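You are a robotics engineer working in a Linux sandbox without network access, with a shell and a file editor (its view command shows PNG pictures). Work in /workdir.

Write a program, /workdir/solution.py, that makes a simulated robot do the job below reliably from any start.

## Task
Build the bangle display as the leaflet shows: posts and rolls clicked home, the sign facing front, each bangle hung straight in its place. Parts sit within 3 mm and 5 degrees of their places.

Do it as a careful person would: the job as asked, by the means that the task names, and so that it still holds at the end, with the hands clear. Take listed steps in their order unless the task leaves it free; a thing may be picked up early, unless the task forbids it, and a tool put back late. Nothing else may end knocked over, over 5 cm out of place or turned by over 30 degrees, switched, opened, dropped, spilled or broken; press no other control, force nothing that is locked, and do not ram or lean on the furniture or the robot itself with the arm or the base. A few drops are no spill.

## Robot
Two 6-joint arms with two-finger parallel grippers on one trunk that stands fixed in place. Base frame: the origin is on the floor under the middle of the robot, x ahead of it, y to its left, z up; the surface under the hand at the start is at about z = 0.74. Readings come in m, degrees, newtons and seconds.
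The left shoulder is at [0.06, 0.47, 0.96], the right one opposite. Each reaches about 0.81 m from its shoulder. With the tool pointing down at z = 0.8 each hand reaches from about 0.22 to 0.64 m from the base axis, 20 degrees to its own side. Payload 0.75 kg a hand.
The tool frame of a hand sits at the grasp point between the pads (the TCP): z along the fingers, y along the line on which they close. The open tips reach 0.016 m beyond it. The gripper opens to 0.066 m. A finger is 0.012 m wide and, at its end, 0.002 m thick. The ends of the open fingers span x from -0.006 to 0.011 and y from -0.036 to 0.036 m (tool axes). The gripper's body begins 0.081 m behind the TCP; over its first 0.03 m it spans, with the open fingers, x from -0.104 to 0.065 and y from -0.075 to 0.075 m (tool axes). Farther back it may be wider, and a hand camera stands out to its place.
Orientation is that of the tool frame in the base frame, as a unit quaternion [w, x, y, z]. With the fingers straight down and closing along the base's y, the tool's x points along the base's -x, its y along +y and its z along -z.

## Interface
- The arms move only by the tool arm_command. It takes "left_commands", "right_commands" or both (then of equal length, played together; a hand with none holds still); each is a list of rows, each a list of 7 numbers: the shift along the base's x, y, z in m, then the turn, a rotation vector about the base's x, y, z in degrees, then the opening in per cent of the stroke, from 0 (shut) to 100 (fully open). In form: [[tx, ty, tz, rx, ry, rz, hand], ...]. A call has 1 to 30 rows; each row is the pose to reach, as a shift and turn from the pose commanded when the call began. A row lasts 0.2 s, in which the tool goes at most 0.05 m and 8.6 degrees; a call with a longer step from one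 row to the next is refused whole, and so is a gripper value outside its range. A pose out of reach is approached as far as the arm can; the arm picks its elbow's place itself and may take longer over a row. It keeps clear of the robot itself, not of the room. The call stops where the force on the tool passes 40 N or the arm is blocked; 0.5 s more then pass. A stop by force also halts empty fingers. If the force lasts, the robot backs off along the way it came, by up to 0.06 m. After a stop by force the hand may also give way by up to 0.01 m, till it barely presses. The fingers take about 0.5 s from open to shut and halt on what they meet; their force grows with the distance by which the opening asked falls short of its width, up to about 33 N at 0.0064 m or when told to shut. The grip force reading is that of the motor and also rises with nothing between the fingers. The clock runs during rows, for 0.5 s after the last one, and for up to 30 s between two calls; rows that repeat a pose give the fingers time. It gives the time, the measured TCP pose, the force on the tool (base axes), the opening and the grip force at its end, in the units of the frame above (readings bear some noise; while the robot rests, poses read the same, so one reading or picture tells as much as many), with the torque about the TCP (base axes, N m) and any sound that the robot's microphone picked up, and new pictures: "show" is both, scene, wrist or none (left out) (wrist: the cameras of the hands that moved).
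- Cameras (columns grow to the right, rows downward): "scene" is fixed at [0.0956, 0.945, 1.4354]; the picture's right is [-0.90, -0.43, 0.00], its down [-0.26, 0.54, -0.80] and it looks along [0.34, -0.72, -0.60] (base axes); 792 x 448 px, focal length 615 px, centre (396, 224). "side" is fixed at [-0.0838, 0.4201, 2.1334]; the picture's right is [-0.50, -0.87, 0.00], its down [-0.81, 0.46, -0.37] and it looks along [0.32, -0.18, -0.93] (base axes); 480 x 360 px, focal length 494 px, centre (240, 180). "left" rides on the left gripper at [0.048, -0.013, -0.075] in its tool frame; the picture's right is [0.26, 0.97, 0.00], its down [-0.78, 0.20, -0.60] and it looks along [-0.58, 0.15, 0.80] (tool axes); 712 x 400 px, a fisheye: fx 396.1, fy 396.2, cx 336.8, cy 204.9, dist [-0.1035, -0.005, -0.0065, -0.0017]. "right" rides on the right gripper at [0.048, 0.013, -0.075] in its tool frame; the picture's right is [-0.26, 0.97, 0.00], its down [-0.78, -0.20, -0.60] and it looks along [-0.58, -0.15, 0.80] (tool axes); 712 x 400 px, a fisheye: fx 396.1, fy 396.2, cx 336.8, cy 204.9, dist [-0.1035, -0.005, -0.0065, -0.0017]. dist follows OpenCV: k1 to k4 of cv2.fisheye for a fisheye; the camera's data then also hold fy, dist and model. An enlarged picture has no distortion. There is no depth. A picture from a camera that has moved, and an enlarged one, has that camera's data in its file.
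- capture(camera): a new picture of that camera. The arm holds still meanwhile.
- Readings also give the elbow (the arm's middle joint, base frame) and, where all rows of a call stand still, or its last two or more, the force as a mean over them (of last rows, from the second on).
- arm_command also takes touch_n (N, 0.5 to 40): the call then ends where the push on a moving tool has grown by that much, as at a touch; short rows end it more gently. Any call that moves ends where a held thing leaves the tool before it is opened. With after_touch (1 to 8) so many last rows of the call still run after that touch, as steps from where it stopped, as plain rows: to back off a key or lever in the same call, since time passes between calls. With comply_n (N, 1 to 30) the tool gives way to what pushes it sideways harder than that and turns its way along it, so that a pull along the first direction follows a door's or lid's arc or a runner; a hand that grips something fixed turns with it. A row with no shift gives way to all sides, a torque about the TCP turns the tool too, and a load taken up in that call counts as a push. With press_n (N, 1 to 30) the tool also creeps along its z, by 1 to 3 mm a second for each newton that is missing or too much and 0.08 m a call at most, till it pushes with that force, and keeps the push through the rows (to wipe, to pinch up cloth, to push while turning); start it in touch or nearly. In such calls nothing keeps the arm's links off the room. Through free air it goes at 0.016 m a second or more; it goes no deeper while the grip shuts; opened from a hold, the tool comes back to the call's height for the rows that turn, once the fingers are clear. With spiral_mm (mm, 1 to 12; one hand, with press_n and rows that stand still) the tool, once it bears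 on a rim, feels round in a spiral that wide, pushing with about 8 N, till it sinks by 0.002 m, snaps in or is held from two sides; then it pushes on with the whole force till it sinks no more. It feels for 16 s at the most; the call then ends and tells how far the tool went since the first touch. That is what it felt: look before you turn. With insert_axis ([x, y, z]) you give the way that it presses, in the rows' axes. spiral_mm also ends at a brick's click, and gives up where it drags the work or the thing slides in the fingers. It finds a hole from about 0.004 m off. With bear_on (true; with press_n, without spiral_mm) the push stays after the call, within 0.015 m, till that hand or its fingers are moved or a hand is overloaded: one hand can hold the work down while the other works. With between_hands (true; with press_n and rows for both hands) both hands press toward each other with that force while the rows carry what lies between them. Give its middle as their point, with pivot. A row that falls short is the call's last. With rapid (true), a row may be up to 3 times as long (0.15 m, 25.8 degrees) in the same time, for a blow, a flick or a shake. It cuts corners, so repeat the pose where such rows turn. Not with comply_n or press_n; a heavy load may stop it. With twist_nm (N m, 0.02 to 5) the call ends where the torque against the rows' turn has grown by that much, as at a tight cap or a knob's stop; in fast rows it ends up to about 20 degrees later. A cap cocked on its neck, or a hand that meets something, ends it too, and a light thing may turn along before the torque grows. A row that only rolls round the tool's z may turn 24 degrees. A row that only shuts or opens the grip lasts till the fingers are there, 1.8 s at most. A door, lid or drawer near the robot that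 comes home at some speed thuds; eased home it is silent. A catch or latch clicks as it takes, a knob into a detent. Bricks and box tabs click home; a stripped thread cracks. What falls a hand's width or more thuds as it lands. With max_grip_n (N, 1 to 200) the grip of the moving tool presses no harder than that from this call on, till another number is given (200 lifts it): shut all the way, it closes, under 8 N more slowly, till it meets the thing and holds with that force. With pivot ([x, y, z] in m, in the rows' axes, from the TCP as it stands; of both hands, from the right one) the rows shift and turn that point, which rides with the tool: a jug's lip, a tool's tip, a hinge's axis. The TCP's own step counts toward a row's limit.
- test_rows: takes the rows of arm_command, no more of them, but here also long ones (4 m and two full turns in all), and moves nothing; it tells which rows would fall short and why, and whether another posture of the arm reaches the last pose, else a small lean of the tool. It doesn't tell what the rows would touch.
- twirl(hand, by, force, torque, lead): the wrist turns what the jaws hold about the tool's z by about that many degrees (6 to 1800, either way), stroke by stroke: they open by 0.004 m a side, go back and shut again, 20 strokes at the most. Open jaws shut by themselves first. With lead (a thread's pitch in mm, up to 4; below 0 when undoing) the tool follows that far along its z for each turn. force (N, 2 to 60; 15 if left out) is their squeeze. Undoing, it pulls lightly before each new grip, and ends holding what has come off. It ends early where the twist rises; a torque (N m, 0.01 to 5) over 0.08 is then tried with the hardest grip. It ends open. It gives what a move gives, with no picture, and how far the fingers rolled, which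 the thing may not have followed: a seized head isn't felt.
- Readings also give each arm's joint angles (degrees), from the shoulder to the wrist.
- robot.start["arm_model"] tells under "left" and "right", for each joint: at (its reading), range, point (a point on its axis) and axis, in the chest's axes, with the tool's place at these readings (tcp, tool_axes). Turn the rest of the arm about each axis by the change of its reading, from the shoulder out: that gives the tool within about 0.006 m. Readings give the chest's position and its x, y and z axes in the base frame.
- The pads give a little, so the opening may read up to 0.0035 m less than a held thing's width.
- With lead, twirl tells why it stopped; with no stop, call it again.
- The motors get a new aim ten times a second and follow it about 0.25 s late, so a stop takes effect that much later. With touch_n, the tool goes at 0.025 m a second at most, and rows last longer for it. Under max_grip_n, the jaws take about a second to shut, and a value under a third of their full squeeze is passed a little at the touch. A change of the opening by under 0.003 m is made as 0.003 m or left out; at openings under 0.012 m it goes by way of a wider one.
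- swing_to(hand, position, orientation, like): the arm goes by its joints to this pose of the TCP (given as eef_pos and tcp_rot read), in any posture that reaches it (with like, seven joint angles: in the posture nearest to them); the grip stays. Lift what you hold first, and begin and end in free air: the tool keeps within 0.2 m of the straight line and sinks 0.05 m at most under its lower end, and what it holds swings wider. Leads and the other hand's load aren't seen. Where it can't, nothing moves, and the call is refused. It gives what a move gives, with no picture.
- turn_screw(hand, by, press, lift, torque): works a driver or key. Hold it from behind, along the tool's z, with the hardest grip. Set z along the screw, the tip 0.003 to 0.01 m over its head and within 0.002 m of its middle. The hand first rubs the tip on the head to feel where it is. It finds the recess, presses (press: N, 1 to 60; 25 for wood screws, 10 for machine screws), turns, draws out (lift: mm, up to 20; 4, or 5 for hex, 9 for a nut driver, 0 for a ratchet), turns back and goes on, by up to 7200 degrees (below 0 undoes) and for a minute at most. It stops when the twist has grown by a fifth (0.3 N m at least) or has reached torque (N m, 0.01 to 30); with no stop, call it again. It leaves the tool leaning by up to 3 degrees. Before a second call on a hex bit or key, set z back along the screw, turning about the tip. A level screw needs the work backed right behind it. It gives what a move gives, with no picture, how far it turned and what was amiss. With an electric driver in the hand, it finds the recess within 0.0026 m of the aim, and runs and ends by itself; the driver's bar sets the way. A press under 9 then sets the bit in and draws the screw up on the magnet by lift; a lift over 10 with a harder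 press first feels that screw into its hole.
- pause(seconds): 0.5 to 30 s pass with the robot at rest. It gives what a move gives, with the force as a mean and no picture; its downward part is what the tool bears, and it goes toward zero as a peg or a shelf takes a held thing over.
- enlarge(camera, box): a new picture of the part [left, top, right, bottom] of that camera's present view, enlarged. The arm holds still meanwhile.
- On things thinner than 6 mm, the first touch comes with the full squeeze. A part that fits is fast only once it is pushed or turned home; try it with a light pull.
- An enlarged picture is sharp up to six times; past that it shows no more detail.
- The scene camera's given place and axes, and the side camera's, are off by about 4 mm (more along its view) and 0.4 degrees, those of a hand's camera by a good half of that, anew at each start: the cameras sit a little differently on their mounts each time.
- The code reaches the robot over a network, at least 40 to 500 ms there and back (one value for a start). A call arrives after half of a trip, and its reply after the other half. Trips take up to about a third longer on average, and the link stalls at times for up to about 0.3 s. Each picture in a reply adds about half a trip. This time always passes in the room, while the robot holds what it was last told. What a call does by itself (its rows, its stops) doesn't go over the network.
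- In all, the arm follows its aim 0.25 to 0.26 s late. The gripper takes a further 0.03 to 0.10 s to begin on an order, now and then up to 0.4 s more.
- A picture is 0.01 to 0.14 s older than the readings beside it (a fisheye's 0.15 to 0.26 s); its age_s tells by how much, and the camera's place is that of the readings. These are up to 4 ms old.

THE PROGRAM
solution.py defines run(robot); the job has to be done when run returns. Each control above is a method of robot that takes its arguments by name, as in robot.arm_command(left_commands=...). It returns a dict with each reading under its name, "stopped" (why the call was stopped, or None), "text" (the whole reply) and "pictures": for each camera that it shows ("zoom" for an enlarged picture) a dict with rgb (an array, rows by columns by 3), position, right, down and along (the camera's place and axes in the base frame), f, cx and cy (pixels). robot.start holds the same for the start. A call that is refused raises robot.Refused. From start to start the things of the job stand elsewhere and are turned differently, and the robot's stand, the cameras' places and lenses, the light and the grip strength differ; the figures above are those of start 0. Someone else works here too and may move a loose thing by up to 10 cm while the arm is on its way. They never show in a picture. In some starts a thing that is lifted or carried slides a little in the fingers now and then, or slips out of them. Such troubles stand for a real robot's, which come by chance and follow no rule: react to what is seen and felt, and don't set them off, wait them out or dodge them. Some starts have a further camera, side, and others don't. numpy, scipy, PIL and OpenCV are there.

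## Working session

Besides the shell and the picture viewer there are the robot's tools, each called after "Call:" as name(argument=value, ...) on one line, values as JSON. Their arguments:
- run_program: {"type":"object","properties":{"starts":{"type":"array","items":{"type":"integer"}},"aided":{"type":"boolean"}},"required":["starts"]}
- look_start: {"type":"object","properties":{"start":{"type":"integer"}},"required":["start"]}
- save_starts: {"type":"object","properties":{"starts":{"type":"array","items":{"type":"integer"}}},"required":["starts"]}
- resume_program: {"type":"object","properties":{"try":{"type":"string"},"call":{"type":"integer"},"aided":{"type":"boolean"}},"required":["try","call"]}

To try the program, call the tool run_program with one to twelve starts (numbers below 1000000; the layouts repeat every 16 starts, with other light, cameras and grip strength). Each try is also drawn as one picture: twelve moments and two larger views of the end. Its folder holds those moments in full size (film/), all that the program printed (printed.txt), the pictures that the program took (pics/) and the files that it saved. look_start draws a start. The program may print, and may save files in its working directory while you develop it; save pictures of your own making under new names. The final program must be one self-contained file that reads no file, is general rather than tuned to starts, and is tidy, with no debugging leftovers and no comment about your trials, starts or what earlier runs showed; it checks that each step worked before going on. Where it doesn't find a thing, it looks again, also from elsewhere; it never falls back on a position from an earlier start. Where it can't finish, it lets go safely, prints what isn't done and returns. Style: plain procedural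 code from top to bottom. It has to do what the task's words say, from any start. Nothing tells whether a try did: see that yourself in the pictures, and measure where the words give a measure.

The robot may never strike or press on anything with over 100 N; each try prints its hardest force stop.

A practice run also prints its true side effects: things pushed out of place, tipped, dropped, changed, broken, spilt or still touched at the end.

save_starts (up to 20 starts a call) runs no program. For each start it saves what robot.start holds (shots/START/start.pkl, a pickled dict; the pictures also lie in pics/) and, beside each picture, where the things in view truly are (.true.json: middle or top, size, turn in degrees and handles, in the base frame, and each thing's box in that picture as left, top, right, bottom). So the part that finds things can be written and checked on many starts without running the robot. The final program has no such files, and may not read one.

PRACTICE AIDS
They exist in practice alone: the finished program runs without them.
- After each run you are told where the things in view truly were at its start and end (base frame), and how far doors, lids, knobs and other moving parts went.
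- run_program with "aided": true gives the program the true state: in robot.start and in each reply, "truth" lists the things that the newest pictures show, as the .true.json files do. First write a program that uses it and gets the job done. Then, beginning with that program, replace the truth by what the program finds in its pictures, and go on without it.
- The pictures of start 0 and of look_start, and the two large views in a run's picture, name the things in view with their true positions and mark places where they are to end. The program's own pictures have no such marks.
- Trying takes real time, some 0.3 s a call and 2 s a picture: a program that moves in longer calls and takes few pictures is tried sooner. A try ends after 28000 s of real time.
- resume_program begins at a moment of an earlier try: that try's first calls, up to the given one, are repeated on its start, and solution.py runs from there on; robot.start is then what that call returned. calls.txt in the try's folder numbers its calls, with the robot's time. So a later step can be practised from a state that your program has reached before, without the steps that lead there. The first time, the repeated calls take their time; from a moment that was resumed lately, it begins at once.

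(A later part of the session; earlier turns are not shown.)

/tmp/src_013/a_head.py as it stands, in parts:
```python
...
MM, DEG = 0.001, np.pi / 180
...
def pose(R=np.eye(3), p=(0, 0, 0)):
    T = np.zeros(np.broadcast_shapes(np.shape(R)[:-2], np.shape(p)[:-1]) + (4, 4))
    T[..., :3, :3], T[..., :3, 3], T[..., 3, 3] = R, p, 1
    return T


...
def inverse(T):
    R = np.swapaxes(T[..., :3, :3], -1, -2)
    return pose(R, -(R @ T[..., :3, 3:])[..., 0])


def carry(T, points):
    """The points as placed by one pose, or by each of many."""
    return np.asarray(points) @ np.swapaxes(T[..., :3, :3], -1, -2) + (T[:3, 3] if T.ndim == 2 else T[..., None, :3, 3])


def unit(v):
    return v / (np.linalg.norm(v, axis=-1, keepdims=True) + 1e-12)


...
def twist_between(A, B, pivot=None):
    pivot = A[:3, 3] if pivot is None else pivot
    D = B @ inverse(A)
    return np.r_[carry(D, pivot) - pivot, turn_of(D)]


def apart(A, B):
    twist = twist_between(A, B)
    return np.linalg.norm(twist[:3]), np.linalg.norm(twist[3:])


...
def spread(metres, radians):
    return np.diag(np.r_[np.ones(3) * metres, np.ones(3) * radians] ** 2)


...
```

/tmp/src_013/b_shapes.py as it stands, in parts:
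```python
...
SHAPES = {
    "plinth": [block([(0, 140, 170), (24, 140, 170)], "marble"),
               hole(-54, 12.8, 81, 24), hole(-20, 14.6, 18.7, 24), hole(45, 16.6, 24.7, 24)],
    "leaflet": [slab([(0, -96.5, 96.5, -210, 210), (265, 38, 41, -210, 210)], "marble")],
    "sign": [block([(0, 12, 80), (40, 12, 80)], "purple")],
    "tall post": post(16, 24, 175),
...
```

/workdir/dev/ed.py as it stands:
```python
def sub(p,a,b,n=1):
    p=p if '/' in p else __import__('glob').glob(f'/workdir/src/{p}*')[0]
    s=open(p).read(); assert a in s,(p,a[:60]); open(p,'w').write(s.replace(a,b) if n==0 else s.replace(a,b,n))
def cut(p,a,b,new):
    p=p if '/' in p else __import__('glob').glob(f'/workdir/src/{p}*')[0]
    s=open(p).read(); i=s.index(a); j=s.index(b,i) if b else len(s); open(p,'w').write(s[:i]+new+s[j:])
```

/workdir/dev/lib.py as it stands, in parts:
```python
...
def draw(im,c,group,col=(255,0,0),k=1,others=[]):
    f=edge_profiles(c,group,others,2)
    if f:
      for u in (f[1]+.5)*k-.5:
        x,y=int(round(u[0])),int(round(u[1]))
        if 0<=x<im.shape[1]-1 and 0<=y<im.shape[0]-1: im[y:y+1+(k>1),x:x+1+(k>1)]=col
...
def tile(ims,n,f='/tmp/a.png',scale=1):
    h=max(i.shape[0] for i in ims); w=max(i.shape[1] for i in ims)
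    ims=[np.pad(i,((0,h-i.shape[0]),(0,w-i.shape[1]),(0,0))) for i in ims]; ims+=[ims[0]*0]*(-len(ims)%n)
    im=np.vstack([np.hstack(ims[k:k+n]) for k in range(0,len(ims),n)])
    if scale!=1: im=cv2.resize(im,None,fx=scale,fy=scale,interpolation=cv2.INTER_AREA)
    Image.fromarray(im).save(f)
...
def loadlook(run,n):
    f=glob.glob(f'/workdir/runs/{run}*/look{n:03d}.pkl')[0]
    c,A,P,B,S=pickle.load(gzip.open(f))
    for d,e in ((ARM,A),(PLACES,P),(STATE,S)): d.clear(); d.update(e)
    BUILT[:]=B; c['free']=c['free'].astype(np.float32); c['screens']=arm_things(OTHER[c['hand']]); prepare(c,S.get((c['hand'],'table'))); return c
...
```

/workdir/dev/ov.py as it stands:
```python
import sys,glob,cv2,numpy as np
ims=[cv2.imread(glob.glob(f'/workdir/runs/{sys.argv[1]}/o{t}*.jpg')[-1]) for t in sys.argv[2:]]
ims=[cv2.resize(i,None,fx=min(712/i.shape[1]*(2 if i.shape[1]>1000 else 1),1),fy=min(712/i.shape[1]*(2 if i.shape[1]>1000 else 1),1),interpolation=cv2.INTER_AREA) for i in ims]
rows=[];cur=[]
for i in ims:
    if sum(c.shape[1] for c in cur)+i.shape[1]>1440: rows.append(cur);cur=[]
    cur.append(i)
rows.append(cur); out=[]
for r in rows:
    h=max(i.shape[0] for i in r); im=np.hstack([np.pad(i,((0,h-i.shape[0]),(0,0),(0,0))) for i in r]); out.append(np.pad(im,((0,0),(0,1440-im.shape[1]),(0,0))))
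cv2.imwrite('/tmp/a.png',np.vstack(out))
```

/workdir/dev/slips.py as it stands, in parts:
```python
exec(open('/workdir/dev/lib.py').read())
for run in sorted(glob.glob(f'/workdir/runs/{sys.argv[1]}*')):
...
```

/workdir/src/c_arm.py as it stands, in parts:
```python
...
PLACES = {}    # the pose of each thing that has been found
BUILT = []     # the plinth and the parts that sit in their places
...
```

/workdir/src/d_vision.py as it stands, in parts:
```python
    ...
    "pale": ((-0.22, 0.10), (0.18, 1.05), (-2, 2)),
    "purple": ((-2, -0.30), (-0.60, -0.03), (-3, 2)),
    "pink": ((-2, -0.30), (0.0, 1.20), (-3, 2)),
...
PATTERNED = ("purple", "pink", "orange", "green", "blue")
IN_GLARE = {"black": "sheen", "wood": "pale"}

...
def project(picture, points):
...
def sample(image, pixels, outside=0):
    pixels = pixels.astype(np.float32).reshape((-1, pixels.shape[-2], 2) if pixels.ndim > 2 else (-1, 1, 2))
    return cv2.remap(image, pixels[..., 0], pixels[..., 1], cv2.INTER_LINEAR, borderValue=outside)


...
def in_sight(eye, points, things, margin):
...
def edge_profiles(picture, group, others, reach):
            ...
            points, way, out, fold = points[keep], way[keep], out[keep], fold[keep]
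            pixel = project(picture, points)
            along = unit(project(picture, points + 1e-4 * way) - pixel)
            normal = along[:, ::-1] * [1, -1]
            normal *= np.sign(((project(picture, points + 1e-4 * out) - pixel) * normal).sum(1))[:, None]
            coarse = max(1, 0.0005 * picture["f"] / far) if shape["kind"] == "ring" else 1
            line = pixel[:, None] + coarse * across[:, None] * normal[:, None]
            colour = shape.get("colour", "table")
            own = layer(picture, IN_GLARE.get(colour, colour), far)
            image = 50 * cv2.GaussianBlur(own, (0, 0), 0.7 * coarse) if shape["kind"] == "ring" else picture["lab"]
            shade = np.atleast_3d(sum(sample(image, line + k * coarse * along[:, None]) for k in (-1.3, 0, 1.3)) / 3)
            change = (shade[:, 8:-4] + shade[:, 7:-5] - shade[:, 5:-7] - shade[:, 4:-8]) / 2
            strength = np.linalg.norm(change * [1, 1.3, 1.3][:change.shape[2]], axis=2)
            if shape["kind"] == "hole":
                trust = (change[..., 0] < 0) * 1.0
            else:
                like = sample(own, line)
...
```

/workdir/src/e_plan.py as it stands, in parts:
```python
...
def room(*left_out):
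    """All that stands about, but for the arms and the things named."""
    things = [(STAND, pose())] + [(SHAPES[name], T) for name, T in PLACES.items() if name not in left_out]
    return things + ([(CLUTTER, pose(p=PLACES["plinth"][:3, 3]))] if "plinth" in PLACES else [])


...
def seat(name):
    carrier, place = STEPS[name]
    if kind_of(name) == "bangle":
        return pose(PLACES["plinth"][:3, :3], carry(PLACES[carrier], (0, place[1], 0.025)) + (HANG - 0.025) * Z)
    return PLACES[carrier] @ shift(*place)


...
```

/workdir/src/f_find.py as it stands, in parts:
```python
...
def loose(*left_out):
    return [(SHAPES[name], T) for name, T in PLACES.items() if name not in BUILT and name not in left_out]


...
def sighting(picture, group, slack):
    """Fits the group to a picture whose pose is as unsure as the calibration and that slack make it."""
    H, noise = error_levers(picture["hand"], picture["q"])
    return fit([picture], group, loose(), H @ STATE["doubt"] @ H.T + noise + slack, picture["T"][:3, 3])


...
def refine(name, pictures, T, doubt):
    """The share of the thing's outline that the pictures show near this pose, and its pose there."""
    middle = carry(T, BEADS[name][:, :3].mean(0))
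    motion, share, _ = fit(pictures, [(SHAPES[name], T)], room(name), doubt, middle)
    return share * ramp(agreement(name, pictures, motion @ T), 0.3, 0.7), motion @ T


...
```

View /tmp/a.png

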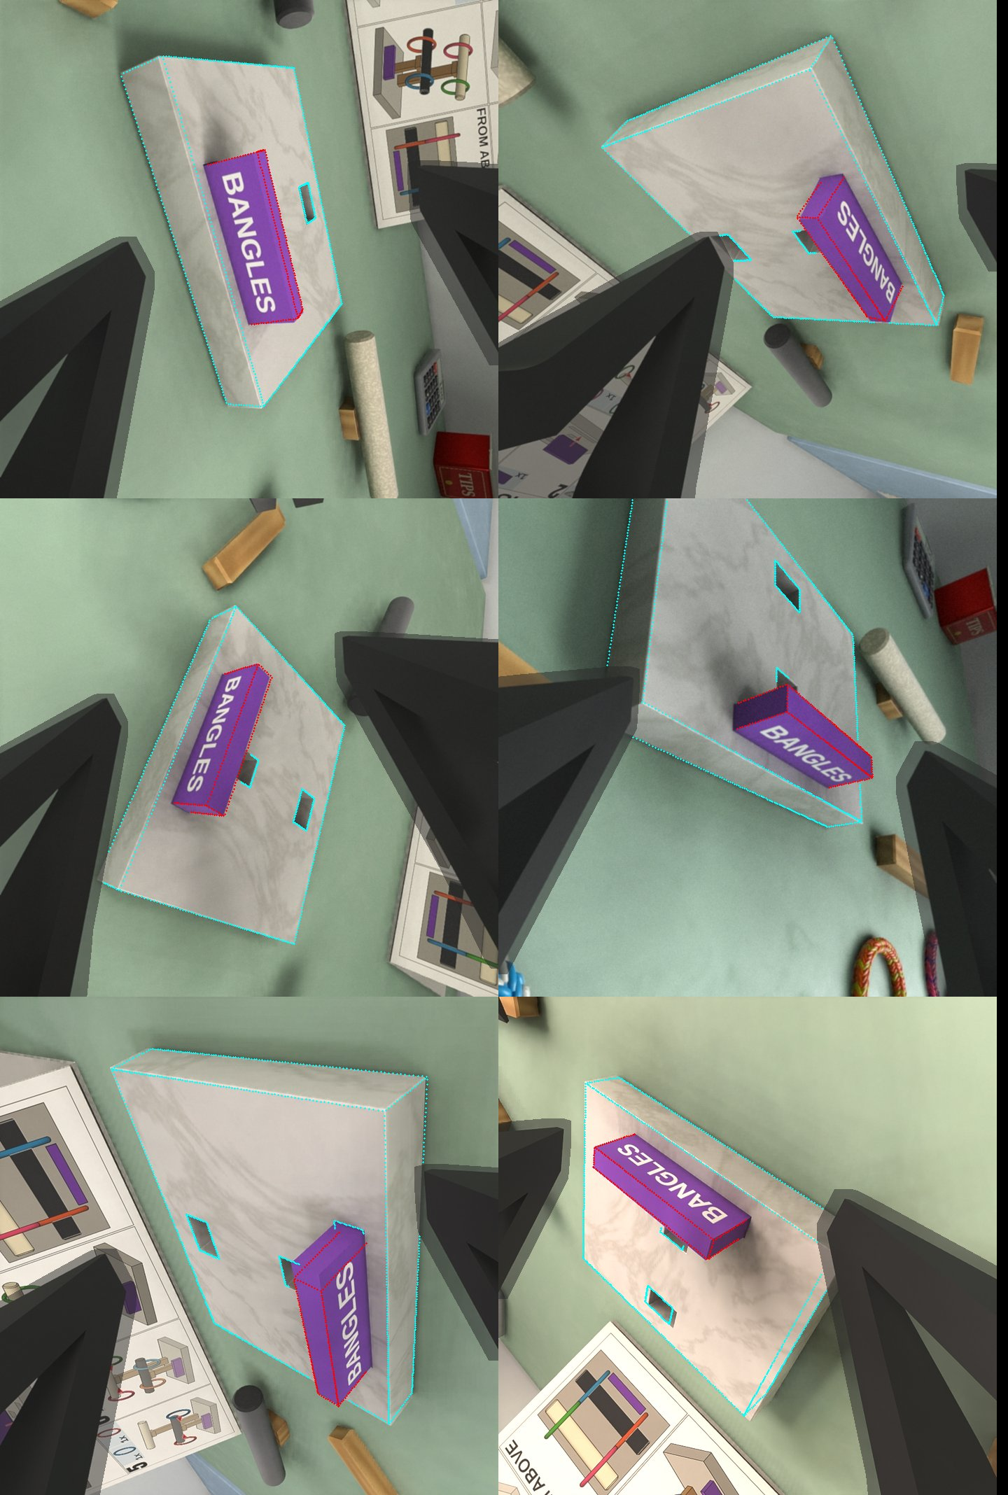

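```bash
cd /workdir && ls runs/017_start123/look0[5-6]* runs/017_start124/look0[78]*; grep -h anchor runs/017_start12[34]/log.txt | sed 's/  */ /g' | cut -c1-100 | head -30; cat > /tmp/t.py <<'EOF'
exec(open('dev/lib.py').read())
import re
ims=[]
for run,lo,hi in (('017_start123',52,60),('017_start124',73,82)):
  for f in sorted(glob.glob(f'runs/{run}/look*.pkl')):
    n=int(f[-7:-4])
    if lo<=n<=hi:
        c=loadlook(run,n); group=[(SHAPES[k],PLACES[k]) for k in BUILT]
        for slack in (spread(0.001, 0.2 * DEG),spread(0.001, 0.2 * DEG), spread(0.006, 1.2 * DEG)):
            m,s,l=sighting(c,group,slack); t=twist_between(pose(),m,PLACES['plinth'][:3,3]); print(run,n,c['hand'],f'{s:.2f}',t[:3]*1e3,t[3:]/DEG)
        im=c['rgb'].copy(); draw(im,c,[(SHAPES['plinth'],m@PLACES['plinth'])],others=loose()); ims.append(im)
tile(ims[:4],2)
EOF
python3 /tmp/t.py
```

```text
runs/017_start123/look056.pkl
runs/017_start123/look059.pkl
runs/017_start123/look063.pkl
runs/017_start123/look065.pkl
runs/017_start123/look067.pkl
runs/017_start123/look069.pkl
runs/017_start124/look079.pkl
runs/017_start124/look081.pkl
runs/017_start124/look086.pkl
runs/017_start124/look088.pkl
 21 anchor left True 0.97 [2.5 0.59 4.66]mm [-0.61 1.55 0.35]deg 
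 21 anchor right True 0.94 [-0.64 -2.79 9.13]mm [0.13 0.5 1.28]deg 
 21 anchor right True 0.97 [ 3.95 1.08 -1.78]mm [0.37 0.54 0.12]deg 
 43 anchor right True 0.79 [ 1.24 2.54 -3.07]mm [ 0.24 0.04 -0.03]deg 
 56 anchor right True 0.90 [-3.25 -0.91 -3.59]mm [ 0.13 -0.62 0.36]deg 
107 anchor right True 0.69 [ 1.1 -1.98 1.72]mm [-0.01 -0.49 -0.02]deg 
108 anchor right True 0.62 [ 0.92 -2.46 0.75]mm [ 0.25 -0.33 0.04]deg 
110 anchor right True 0.63 [ 0.47 -1.82 1.04]mm [ 0.11 -0.22 0.07]deg 
270 anchor left True 0.67 [-1.49 -0.66 -1.48]mm [-0.04 -0.4 0.21]deg 
436 anchor right True 0.63 [-0.3 0.22 -0.43]mm [ 0.23 -0.24 0.22]deg 
583 anchor left True 0.57 [0.42 0.57 0.45]mm [-0.12 -0.3 -0.09]deg 
 21 anchor right True 0.98 [1.25 1.12 4.53]mm [-0.31 3.39 -1.05]deg 
 21 anchor left True 0.87 [0.37 5.39 4.55]mm [-0.27 -1.81 -0.5 ]deg 
 21 anchor left True 0.96 [ 0.81 -0.77 4.31]mm [-0.06 1. 0.29]deg 
 81 anchor left True 0.73 [-5.52 3.53 -2.98]mm [0.93 0.71 0.98]deg 
134 anchor right True 0.61 [ 1.78 0.35 -2.32]mm [-0.03 -0.23 0.41]deg 
136 anchor right True 0.66 [ 1.95 0.17 -2.7 ]mm [ 0. -0.3 0.4]deg 
138 anchor right True 0.66 [ 1.79 0.12 -2.5 ]mm [-0.01 -0.29 0.33]deg 
140 anchor right True 0.69 [ 1.74 0.17 -2.45]mm [-0.03 -0.26 0.27]deg 
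162 anchor right True 0.69 [ 1.33 -0.74 -0.78]mm [-0.13 0.03 0.26]deg 
165 anchor right True 0.68 [ 0.49 -0.47 -0.92]mm [ 0.03 -0.22 0.47]deg 
168 anchor left False 0.50 [0. 0. 0.]mm [0. 0. 0.]deg o168_013
170 anchor right True 0.57 [ 0.02 -0.32 -0.71]mm [0.06 0.13 0.1 ]deg 
173 anchor right True 0.63 [-0.96 -0.16 5.47]mm [ 0.57 1.02 -0.28]deg 
194 anchor left True 0.67 [ 0.09 0.58 -0.05]mm [ 0.23 -0.14 0.16]deg 
201 anchor right True 0.68 [ 0.09 0.25 -2.64]mm [ 0.1 -0.19 -0.16]deg 
204 anchor left True 0.76 [ 0.21 -2.86 -2.84]mm [-0.03 -0.8 -0.52]deg 
280 anchor left True 0.84 [ 0.58 -1.85 -3.72]mm [-0.01 -0.22 0.29]deg 
017_start123 56 right 0.90 [ 1.4  -0.25  1.09] [-0.13  0.62 -0.5 ]
017_start123 56 right 0.90 [ 1.4  -0.25  1.09] [-0.13  0.62 -0.5 ]
017_start123 56 right 0.89 [ 1.42 -0.23  1.07] [-0.2   0.63 -0.57]
017_start123 59 right 0.87 [-0.02  0.49  0.23] [ 0.31  0.36 -0.2 ]
017_start123 59 right 0.86 [-0.03  0.48  0.24] [ 0.31  0.37 -0.19]
017_start123 59 right 0.85 [-0.08  0.46  0.29] [ 0.31  0.42 -0.18]
017_start124 79 right 0.90 [0.07 0.54 0.04] [ 0.14  0.29 -0.28]
017_start124 79 right 0.91 [0.04 0.54 0.06] [ 0.16  0.31 -0.28]
017_start124 79 right 0.91 [0.   0.51 0.1 ] [ 0.15  0.34 -0.28]
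017_start124 81 left 0.73 [  7.59 -12.94   7.18] [-0.93 -0.72 -1.01]
017_start124 81 left 0.73 [  7.6  -12.94   7.17] [-0.93 -0.72 -1.01]
017_start124 81 left 0.73 [  7.6  -12.94   7.16] [-0.9  -0.72 -0.98]
```

View /tmp/a.png

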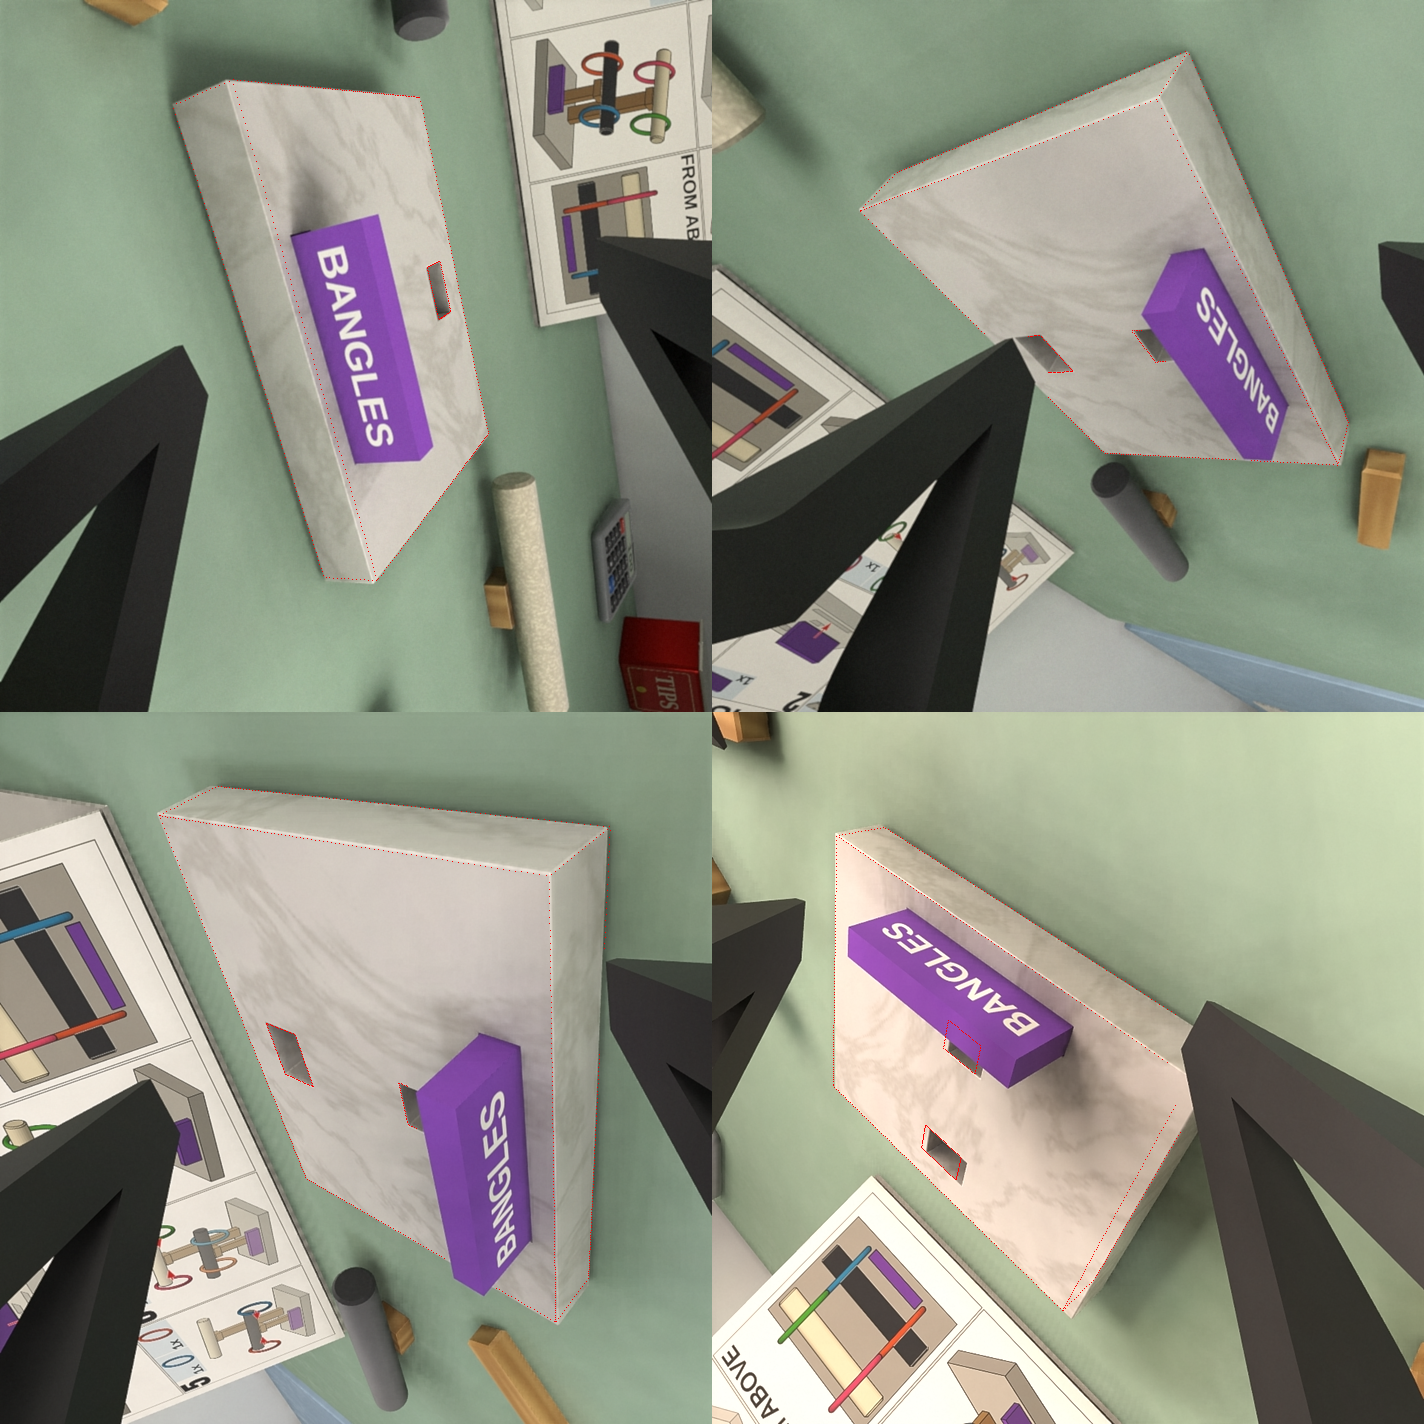

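```bash
cd /workdir && cat > /tmp/t.py <<'EOF'
exec(open('dev/lib.py').read())
from multiprocessing import Pool
def one(f):
    run=f.split('/')[1]; n=int(f[-7:-4]); c=loadlook(run,n)
    if 'plinth' not in PLACES or 'dist' in c: return []
    m,s,l=sighting(c,[(SHAPES[k],PLACES[k]) for k in BUILT],spread(.001,.2*DEG))
    if s<.7 or apart(pose(p=PLACES['plinth'][:3,3]),m@pose(p=PLACES['plinth'][:3,3]))[0]>.004:
        if not (run=='017_start124' and n==81): return []
        m=pose()
    P=m@PLACES['plinth']; out=[]; eye=c['T'][:3,3]
    for k,(nv,h,w) in enumerate(((X,.07,.085),(-X,.07,.085),(Y,.085,.07),(-Y,.085,.07))):
        if (P[:3,:3]@nv)@unit(eye-carry(P,nv*h))<.12: continue
        t=np.linspace(-.9,.9,20)[:,None]*w*np.cross(Z,nv)
        res=[]
        for off in (nv*h+Z*.005,nv*h+Z*.018,nv*(h+.003),nv*(h+.012),nv*(h-.005)+Z*.0245):
            pts=carry(P,t+off); px=project(c,pts); ok=(sample(c['free'],px).ravel()>.9)&in_sight(eye,pts,room('plinth')+c['screens'],.003)
            if ok.sum()<6: break
            res.append(np.median(sample(c['tone'],px)[ok,0],0))
        else: out.append((run,n,k,np.array(res)))
    return out
fs=[f for r in sorted(glob.glob('runs/01[37]*')) for f in sorted(glob.glob(r+'/look*.pkl'))[8:60:4]]+['runs/017_start124/look081.pkl']
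with Pool(8) as p: R=sum(p.map(one,fs),[])
A=np.array([r[3] for r in R]); print(len(A))
np.set_printoptions(precision=3)
for i,l in enumerate(('side low','side high','table near','table far','top')):
    print(l,'green',np.percentile(A[:,i,0],(1,5,25,50,75,95,99)),'warm',np.percentile(A[:,i,1],(1,50,99)),'light',np.percentile(A[:,i,2],(1,50,99)))
print('diff',np.percentile(A[:,2,0]-A[:,0,0],(1,5,25,50,75)))
for r in R[-2:]: print(r)
EOF
nproc; time python3 /tmp/t.py
```

```text
2
112
side low green [-0.106 -0.102 -0.085 -0.072 -0.054 -0.043 -0.035] warm [0.015 0.064 0.178] light [-0.687 -0.203  0.202]
side high green [-0.113 -0.107 -0.089 -0.078 -0.063 -0.049 -0.043] warm [0.027 0.067 0.184] light [-0.509 -0.085  0.296]
table near green [-0.014 -0.006  0.002  0.008  0.014  0.023  0.027] warm [-0.039  0.009  0.122] light [-1.244 -0.329 -0.025]
table far green [-0.022 -0.013 -0.001  0.003  0.01   0.02   0.028] warm [-0.032  0.003  0.067] light [-0.754 -0.109  0.081]
top green [-0.177 -0.159 -0.14  -0.132 -0.126 -0.12  -0.117] warm [0.025 0.067 0.112] light [-0.236  0.191  0.453]
diff [0.035 0.053 0.066 0.08  0.092]
('017_start128', 221, 1, array([[-0.067,  0.098,  0.206],
       [-0.084,  0.107,  0.298],
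       [ 0.009,  0.084, -0.065],
       [ 0.008,  0.078,  0.032],
       [-0.178,  0.098,  0.237]], dtype=float32))
('017_start124', 81, 1, array([[ 0.007,  0.003, -0.204],
       [-0.043,  0.04 , -0.332],
       [-0.   , -0.001, -0.139],
       [-0.003, -0.003, -0.083],
       [-0.09 ,  0.069, -0.011]], dtype=float32))
real	0m35.194s
user	1m8.505s
sys	0m0.906s
```

```bash
cd /workdir && cat > /tmp/e6.py <<'EOF'
import sys; sys.path.insert(0,'/workdir/dev')
from ed import *
sub('d','''    "purple": (''','''    "stone": ((-0.25, -0.028), (-0.22, 0.40), (-1.0, 2)),
    "purple": (''')
sub('d','''IN_GLARE = {"black": "sheen", "wood": "pale"}''','''AT_EDGES = {"black": "sheen", "wood": "pale", "marble": "stone", "cream": "stone"}    # glare and the table's cast show there''')
sub('d','IN_GLARE.get','AT_EDGES.get')
EOF
python3 /tmp/e6.py; cat > /tmp/t.py <<'EOF'
exec(open('dev/lib.py').read())
ims=[]
for run,ns in (('017_start123',(56,59)),('017_start124',(79,81))):
    cs=[]
    for n in ns:
        c=loadlook(run,n); group=[(SHAPES[k],PLACES[k]) for k in BUILT]
        m,s,l=sighting(c,group,spread(0.001, 0.2 * DEG)); t=twist_between(pose(),m,PLACES['plinth'][:3,3]); print(run,n,c['hand'],f'{s:.2f}',t[:3]*1e3,t[3:]/DEG, np.sqrt(np.diag(l))[:3]*1e3)
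        cs.append((c,inverse(PLACES['plinth'])@inverse(m)@c['T']))
    cs=[dict(c,T=PLACES['plinth']@T) for c,T in cs]; S=seat('sign')
    for pics in (cs,cs,cs,cs[:1],cs[1:]):
        s,T=refine('sign',pics,S,spread(.002,2*DEG)); t=twist_between(S,T); print(len(pics),f'{s:.2f}',t[:3]*1e3,t[3:]/DEG)
    for c in cs:
        im=c['rgb'].copy(); draw(im,c,[(SHAPES['sign'],S)],col=(255,255,0),others=room('sign')); u=project(c,carry(S,.025*Z)[None])[0].astype(int)
        ims.append(cv2.resize(np.pad(im,((200,200),(200,200),(0,0)))[u[1]+40:u[1]+360,u[0]+40:u[0]+360],None,fx=2,fy=2,interpolation=cv2.INTER_NEAREST))
tile(ims,2)
EOF
python3 /tmp/t.py
```

```text
017_start123 56 right 0.88 [-0.36 -0.21  1.26] [-0.1   0.19 -0.53] [0.19 0.39 0.28]
017_start123 59 right 0.86 [-0.04  0.48  0.24] [ 0.31  0.37 -0.19] [0.22 0.21 0.42]
2 0.85 [-1.    0.02  0.24] [0.2  0.06 0.51]
2 0.84 [-1.    0.02  0.24] [0.2  0.06 0.51]
2 0.84 [-1.    0.02  0.24] [0.2  0.06 0.51]
1 0.87 [-0.84 -0.07  0.11] [0.04 0.27 0.23]
1 0.83 [-0.97 -0.1   0.36] [ 0.19 -0.2   0.46]
017_start124 79 right 0.89 [0.06 0.55 0.04] [ 0.16  0.3  -0.28] [0.16 0.17 0.31]
017_start124 81 left 0.85 [ 3.71 -7.27 10.34] [-1.18  0.34 -1.26] [0.25 0.35 0.37]
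2 0.81 [-0.25  0.47  0.66] [ 0.35 -0.23  0.52]
2 0.81 [-0.25  0.47  0.66] [ 0.35 -0.22  0.52]
2 0.81 [-0.25  0.47  0.66] [ 0.35 -0.22  0.52]
1 0.88 [-1.12 -0.73  1.41] [0.12 0.1  0.2 ]
1 0.94 [-0.37 -0.02  0.3 ] [-0.07 -0.11 -0.54]
```

View /tmp/a.png

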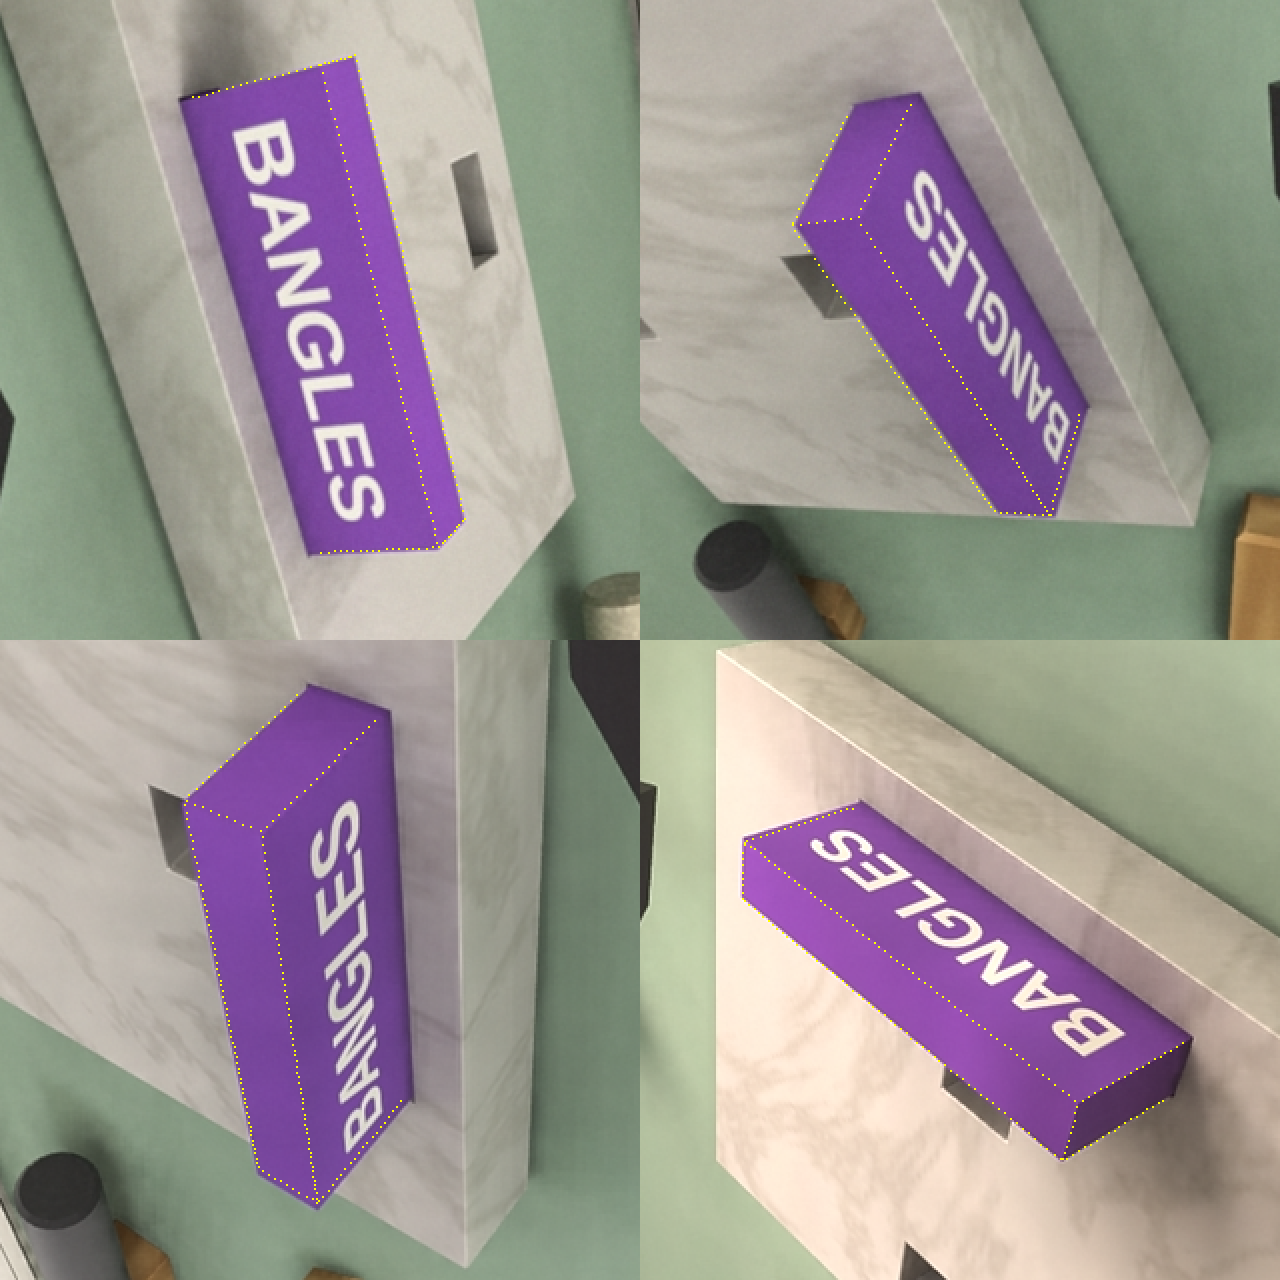

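```bash
cd /workdir && dev/lg 017_start124 100 112 "anchor|go off|swing"; dev/lg 017_start124 205 222 "anchor|go off|swing"; echo; dev/lg 017_start126 244 312 "anchor|go off|swing|survey|free_h|build_in|locate b|pick b"; python3 dev/ov.py 017_start126 254 279 306
```

```text
101 found sign [548. 51. 771.] [-3. 0. 1.]
101 build_in sign t=275
101 locate sign t=275
106 refine sign 2 0.41 [-0.63 2.82 0.05]mm [-5.41 -12.58 -10.71]deg o106_008
106 refine sign 2 0.41 [3.46 -0.91 4.58]mm [2.69 -10.71 -4.]deg o106_009
106 refine sign 2 0.29 [8.35 2.72 -0.77]mm [0.5 -8.45 -10.67]deg o106_010
106 refine sign 2 0.49 [0.06 -1.9 1.44]mm [1.35 0.13 -0.]deg o106_011
109 located sign [533. 111. 746.] err [-18. 60. -24.] z [-1. 0.04 0.] o109_012
109 pick sign t=301
109 drag sign t=301
109 SETBACK no hand reaches the sign
109 free_hands t=301
208 refine sign 2 0.73 [-0.83 -0.36 -0.4]mm [-0.26 0.28 0.02]deg o208_031
208 observed sign [-0.25 -0.22 0.45]mm [-0.19 0.38 -0.49]deg truth ([0.551, 0.051, 0.77], -91.0, 0)
208 build_in short post t=542
208 locate short post t=542
210 located short post [567. 268. 749.] err [1. 1. 2.] z [-0.49 0.87 0.] o210_032
210 pick short post t=546
210 choice left z [0.24 -0.4 -0.88] y [0.87 0.49 0.01] at [0. 10. 79.] [-10. 35. 96. -38. 37. 79.]
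215 refine short post 1 0.60 [-13.74 12.22 12.49]mm [-1.76 3.64 -0.27]deg o215_033
218 ease 2 [1.36 0.38 0.02]mm [0.11 -0.04 0.04]deg trim [0. 0. 0. 0. 0. 0.]
219 grip left 0 -> 0.0 26.2
219 SETBACK the grip missed the short post
219 free_hands t=573
219 let_go left t=573
220 grip left 16 -> 16.1 0.1

249 refine tall post 2 0.95 [0.23 0.27 0.24]mm [-0.07 0.18 -0.98]deg o249_027
249 observed tall post [0.19 0.18 0.24]mm [-0.07 0.18 -0.97]deg truth ([0.599, 0.0, 0.838], 88.0, 0)
251 located black roll [631. 228. 759.] err [-3. -2. 0.] z [0. 0. 1.] o251_028
251 choice left z [0.22 -0.66 -0.72] y [0.97 0.04 0.26] at [3. -4. 35.] [-8. 49. 74. -57. 48. 121.]
254 refine black roll 1 0.32 [-0.56 -0.25 0.68]mm [0.24 0.21 0.17]deg o254_029
254 SETBACK the black roll is not where it was
274 found black roll [631. 228. 759.] [-3. -2. 0.]
276 located black roll [631. 228. 759.] err [-3. -2. 0.] z [-0.01 -0. 1.] o276_030
276 choice left z [0.22 -0.66 -0.72] y [0.96 0.04 0.26] at [-3. 4. 35.] [-8. 49. 74. -57. 48. 121.]
279 refine black roll 1 0.30 [-0.53 -0.18 0.42]mm [0.19 0.47 0.07]deg o279_031
279 SETBACK the black roll is not where it was
300 found black roll [631. 228. 759.] [-3. -2. 0.]
302 located black roll [630. 228. 759.] err [-4. -2. 0.] z [0. 0. 1.] o302_032
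302 choice left z [0.22 -0.66 -0.72] y [0.97 0.04 0.26] at [3. -4. 35.] [-8. 49. 74. -57. 48. 121.]
306 refine black roll 1 0.20 [0.11 0.37 0.46]mm [0.37 0.24 0.11]deg o306_033
306 SETBACK the black roll is not where it was
```

View /tmp/a.png

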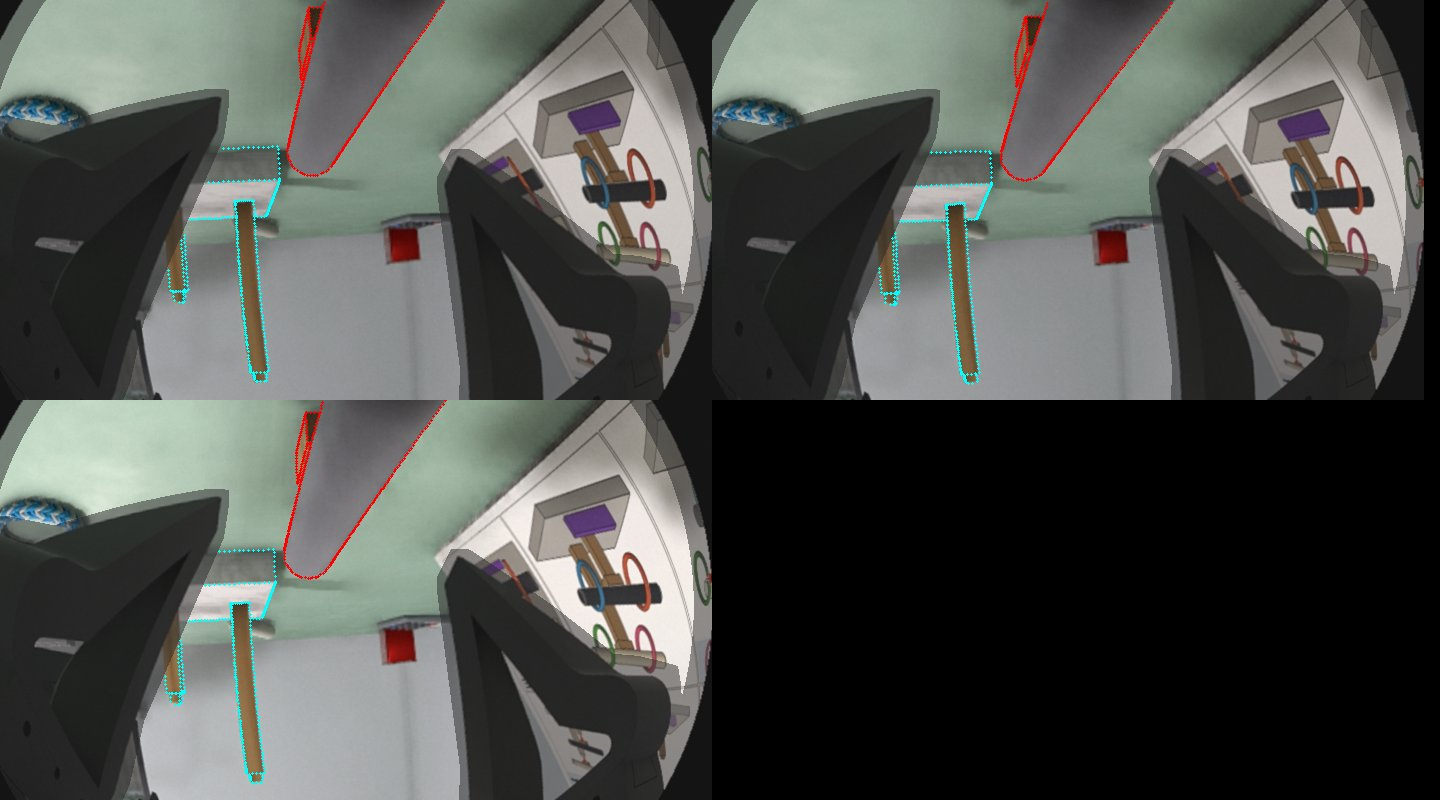

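```bash
cd /workdir && dev/lg 017_start121 205 262 "anchor|go off|swing|bear [0-9]* 2 " | cut -c1-130; dev/lg 017_start123 150 236 "anchor|go off|swing|ease|refine"| cut -c1-130; dev/lg 017_start125 310 333 "anchor|go off|swing"| cut -c1-130;  python3 dev/ov.py 017_start124 215; cp /tmp/a.png /tmp/b.png; ls runs/017_start121 | grep "^o2[34]"
```

```text
207 >> arm_command ['heard: snap']
208 bear 0.0 3 part-seat [1.01 -0.07 -0.08]mm [0.22 -0.79 -0.95]deg F[-0.9 1.6 1.9] w24.6
208 let_go left t=629
209 grip left 41 -> 40.5 0.2
218 refine black roll 2 0.86 [0.93 -2.09 1.05]mm [-0.7 -0.58 -1.03]deg o218_023
218 observed black roll [1.01 -0.67 1.05]mm [-0.7 -0.58 -0.74]deg truth ([0.485, 0.05, 0.859], -89.0, 0)
218 build_in cream roll t=659
218 locate cream roll t=659
221 located cream roll [630. -191. 759.] err [0. 0. 0.] z [0. -0. 1.] o221_024
221 pick cream roll t=669
221 choice right z [0.42 0.59 -0.69] y [0.58 0.41 0.7] at [-5. -48. 30.] [10. 47. 80. 65. 33. 9.]
223 refine cream roll 1 0.92 [-0.25 -0.44 0.82]mm [0.12 -0.66 -0.12]deg o223_025
226 ease 2 [0.07 0.02 -0.12]mm [-0.09 -0.01 -0.01]deg trim [0. 0. 0. 0. 0. 0.]
227 grip right 0 -> 24.6 32.2
228 put cream roll t=686
231 ease 2 [0.76 -0.12 -1.19]mm [0.07 -0.14 0.31]deg trim [0.01 -0.13 -0.25 -0.08 0.03 0.09]
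235 refine cream roll 2 0.58 [3.08 -0.24 -1.5]mm [-1.92 -4.92 -1.83]deg o235_026
235 refine cream roll 2 0.18 [-3.99 -3.58 -1.74]mm [-4.69 -6.2 -2.02]deg o235_027
238 refine cream roll 3 0.59 [2.18 -0.52 -2.02]mm [-1.55 -0.79 -1.16]deg o238_028
238 refine cream roll 3 0.21 [0.18 -3.72 -5.08]mm [-3.07 -6.24 -0.46]deg o238_029
241 refine cream roll 4 0.59 [2.18 -0.72 -2.07]mm [-1.99 -0.71 -1.91]deg o241_030
241 refine cream roll 4 0.60 [2.2 -0.73 -2.07]mm [-2. -0.74 -1.91]deg o241_031
244 refine cream roll 5 0.60 [2.3 -0.88 -2.01]mm [-2.01 -0.73 -1.9]deg o244_032
244 refine cream roll 5 0.60 [2.31 -0.9 -2.01]mm [-2. -0.74 -1.9]deg o244_033
244 SETBACK the cream roll is not seen where it should be
244 free_hands t=748
245 build_in cream roll t=756
245 put cream roll t=756
250 ease 4 [0.68 -1.31 0.84]mm [-0.05 -0.15 0.02]deg trim [-0.13 -0.25 -0.21 0.32 0.31 -0.39]
255 refine cream roll 2 0.75 [2.89 -0.9 -1.12]mm [-1.86 -1.78 -1.74]deg o255_034
255 observed cream roll [4.19 -3.48 46.03]mm [-2.13 -1.67 -1.87]deg truth ([0.554, 0.047, 0.98], -91.0, 2)
258 ease 3 [-0.07 -0.02 -0.63]mm [-0.12 0.25 0.05]deg trim [-0.03 0.07 -0.7 0.15 0.71 -0.07]
155 observed short post [-0.4 0.23 0.44]mm [-0.14 -0.29 1.13]deg truth ([0.584, 0.051, 0.8], 90.0, 0)
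155 build_in tall post t=416
155 locate tall post t=416
158 located tall post [524. -198. 748.] err [1. -2. 0.] z [-0.12 -0.99 0.] o158_026
158 pick tall post t=427
158 choice right z [0. -0. -1.] y [-0.99 0.12 -0.] at [-8. 0. 84.] [31. 48. 65. -1. 67. -51.]
165 grip right 0 -> 22.8 33.0
166 put tall post t=447
166 pass_on tall post t=447
175 grip left 0 -> 22.8 33.0
175 let_go right t=474
176 grip right 39 -> 38.9 0.2
184 observed tall post [-0.29 -4.01 49.93]mm [-0.65 -0.34 0.04]deg truth ([0.65, 0.048, 0.885], -91.0, 0)
188 observed tall post [2.16 -2.27 26.7]mm [-0.43 -0.05 0.16]deg truth ([0.652, 0.05, 0.862], -91.0, 0)
191 bear 1 7 part-seat [4.22 -1.67 16.36]mm [-0.56 -0.72 0.37]deg F[-7.1 6.3 7.4] w22.8
196 observed tall post [-0.64 0.58 28.66]mm [-0.04 0.43 -0.09]deg truth ([0.65, 0.052, 0.864], -91.0, 1)
201 bear 1 7 part-seat [3.29 -0.46 16.17]mm [-0.26 -0.46 0.05]deg F[-5.8 5. 6.] w22.8
205 observed tall post [-1.26 0.09 26.5]mm [0.14 1.25 -0.41]deg truth ([0.65, 0.052, 0.861], -91.0, 1)
210 bear 1 7 part-seat [3.06 -1.64 16.08]mm [-0.45 -0.73 0.02]deg F[-6.7 5.7 7.4] w22.8
215 observed tall post [-0.38 -1.58 27.83]mm [-0.41 0.32 0.12]deg truth ([0.65, 0.051, 0.863], -91.0, 0)
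223 bear 1 7 part-seat [2.12 -1.46 16.44]mm [-0.24 -0.67 0.12]deg F[-6.6 6.1 7.7] w22.8
229 observed tall post [1.97 -0.53 25.23]mm [-0.66 -0.96 0.33]deg truth ([0.65, 0.052, 0.861], -90.0, 1)
234 bear 1 7 part-seat [2.66 -0.31 16.]mm [-0.12 -0.58 0.16]deg F[-6.2 5.5 7.3] w22.8
235 SETBACK the tall post does not go in
235 free_hands t=610
310 refine blue bangle 2 0.65 [-1.26 -1.93 -4.23]mm [0.67 0. -0.83]deg o310_034
310 observed blue bangle [0.23 -60.75 7.31]mm [0.62 -0.35 -0.82]deg truth ([0.487, -0.058, 0.857], 180.0, 90)
313 ease 1 [-0.03 -0.57 0.29]mm [-0.26 -0.17 -0.06]deg trim [0. 0. 0. 0. 0. 0.]
318 refine blue bangle 2 0.63 [1.28 1.13 1.81]mm [0.45 0.01 0.65]deg o318_035
318 observed blue bangle [2.68 0.72 8.52]mm [0.11 -0.37 0.62]deg truth ([0.489, 0.002, 0.857], -179.0, 91)
323 ease 5 [0.42 -0.21 1.04]mm [0.26 -0.15 -0.21]deg trim [0.04 -0.21 0.07 0.47 0.44 -0.29]
323 let_go left t=1050
324 grip left 24 -> 24.2 0.1
332 refine blue bangle 2 0.61 [-0.2 0.13 2.19]mm [1.17 0.01 0.03]deg o332_036
332 observed blue bangle [-0.2 0.19 2.19]mm [1.17 0.01 0.02]deg truth ([0.486, 0.002, 0.849], 180.0, 90)
332 SETBACK the blue bangle sits badly
332 free_hands t=1082
o235_026_cream_roll.jpg
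o235_027_cream_roll.jpg
o238_028_cream_roll.jpg
o238_029_cream_roll.jpg
o241_030_cream_roll.jpg
o241_031_cream_roll.jpg
o244_032_cream_roll.jpg
o244_033_cream_roll.jpg
```

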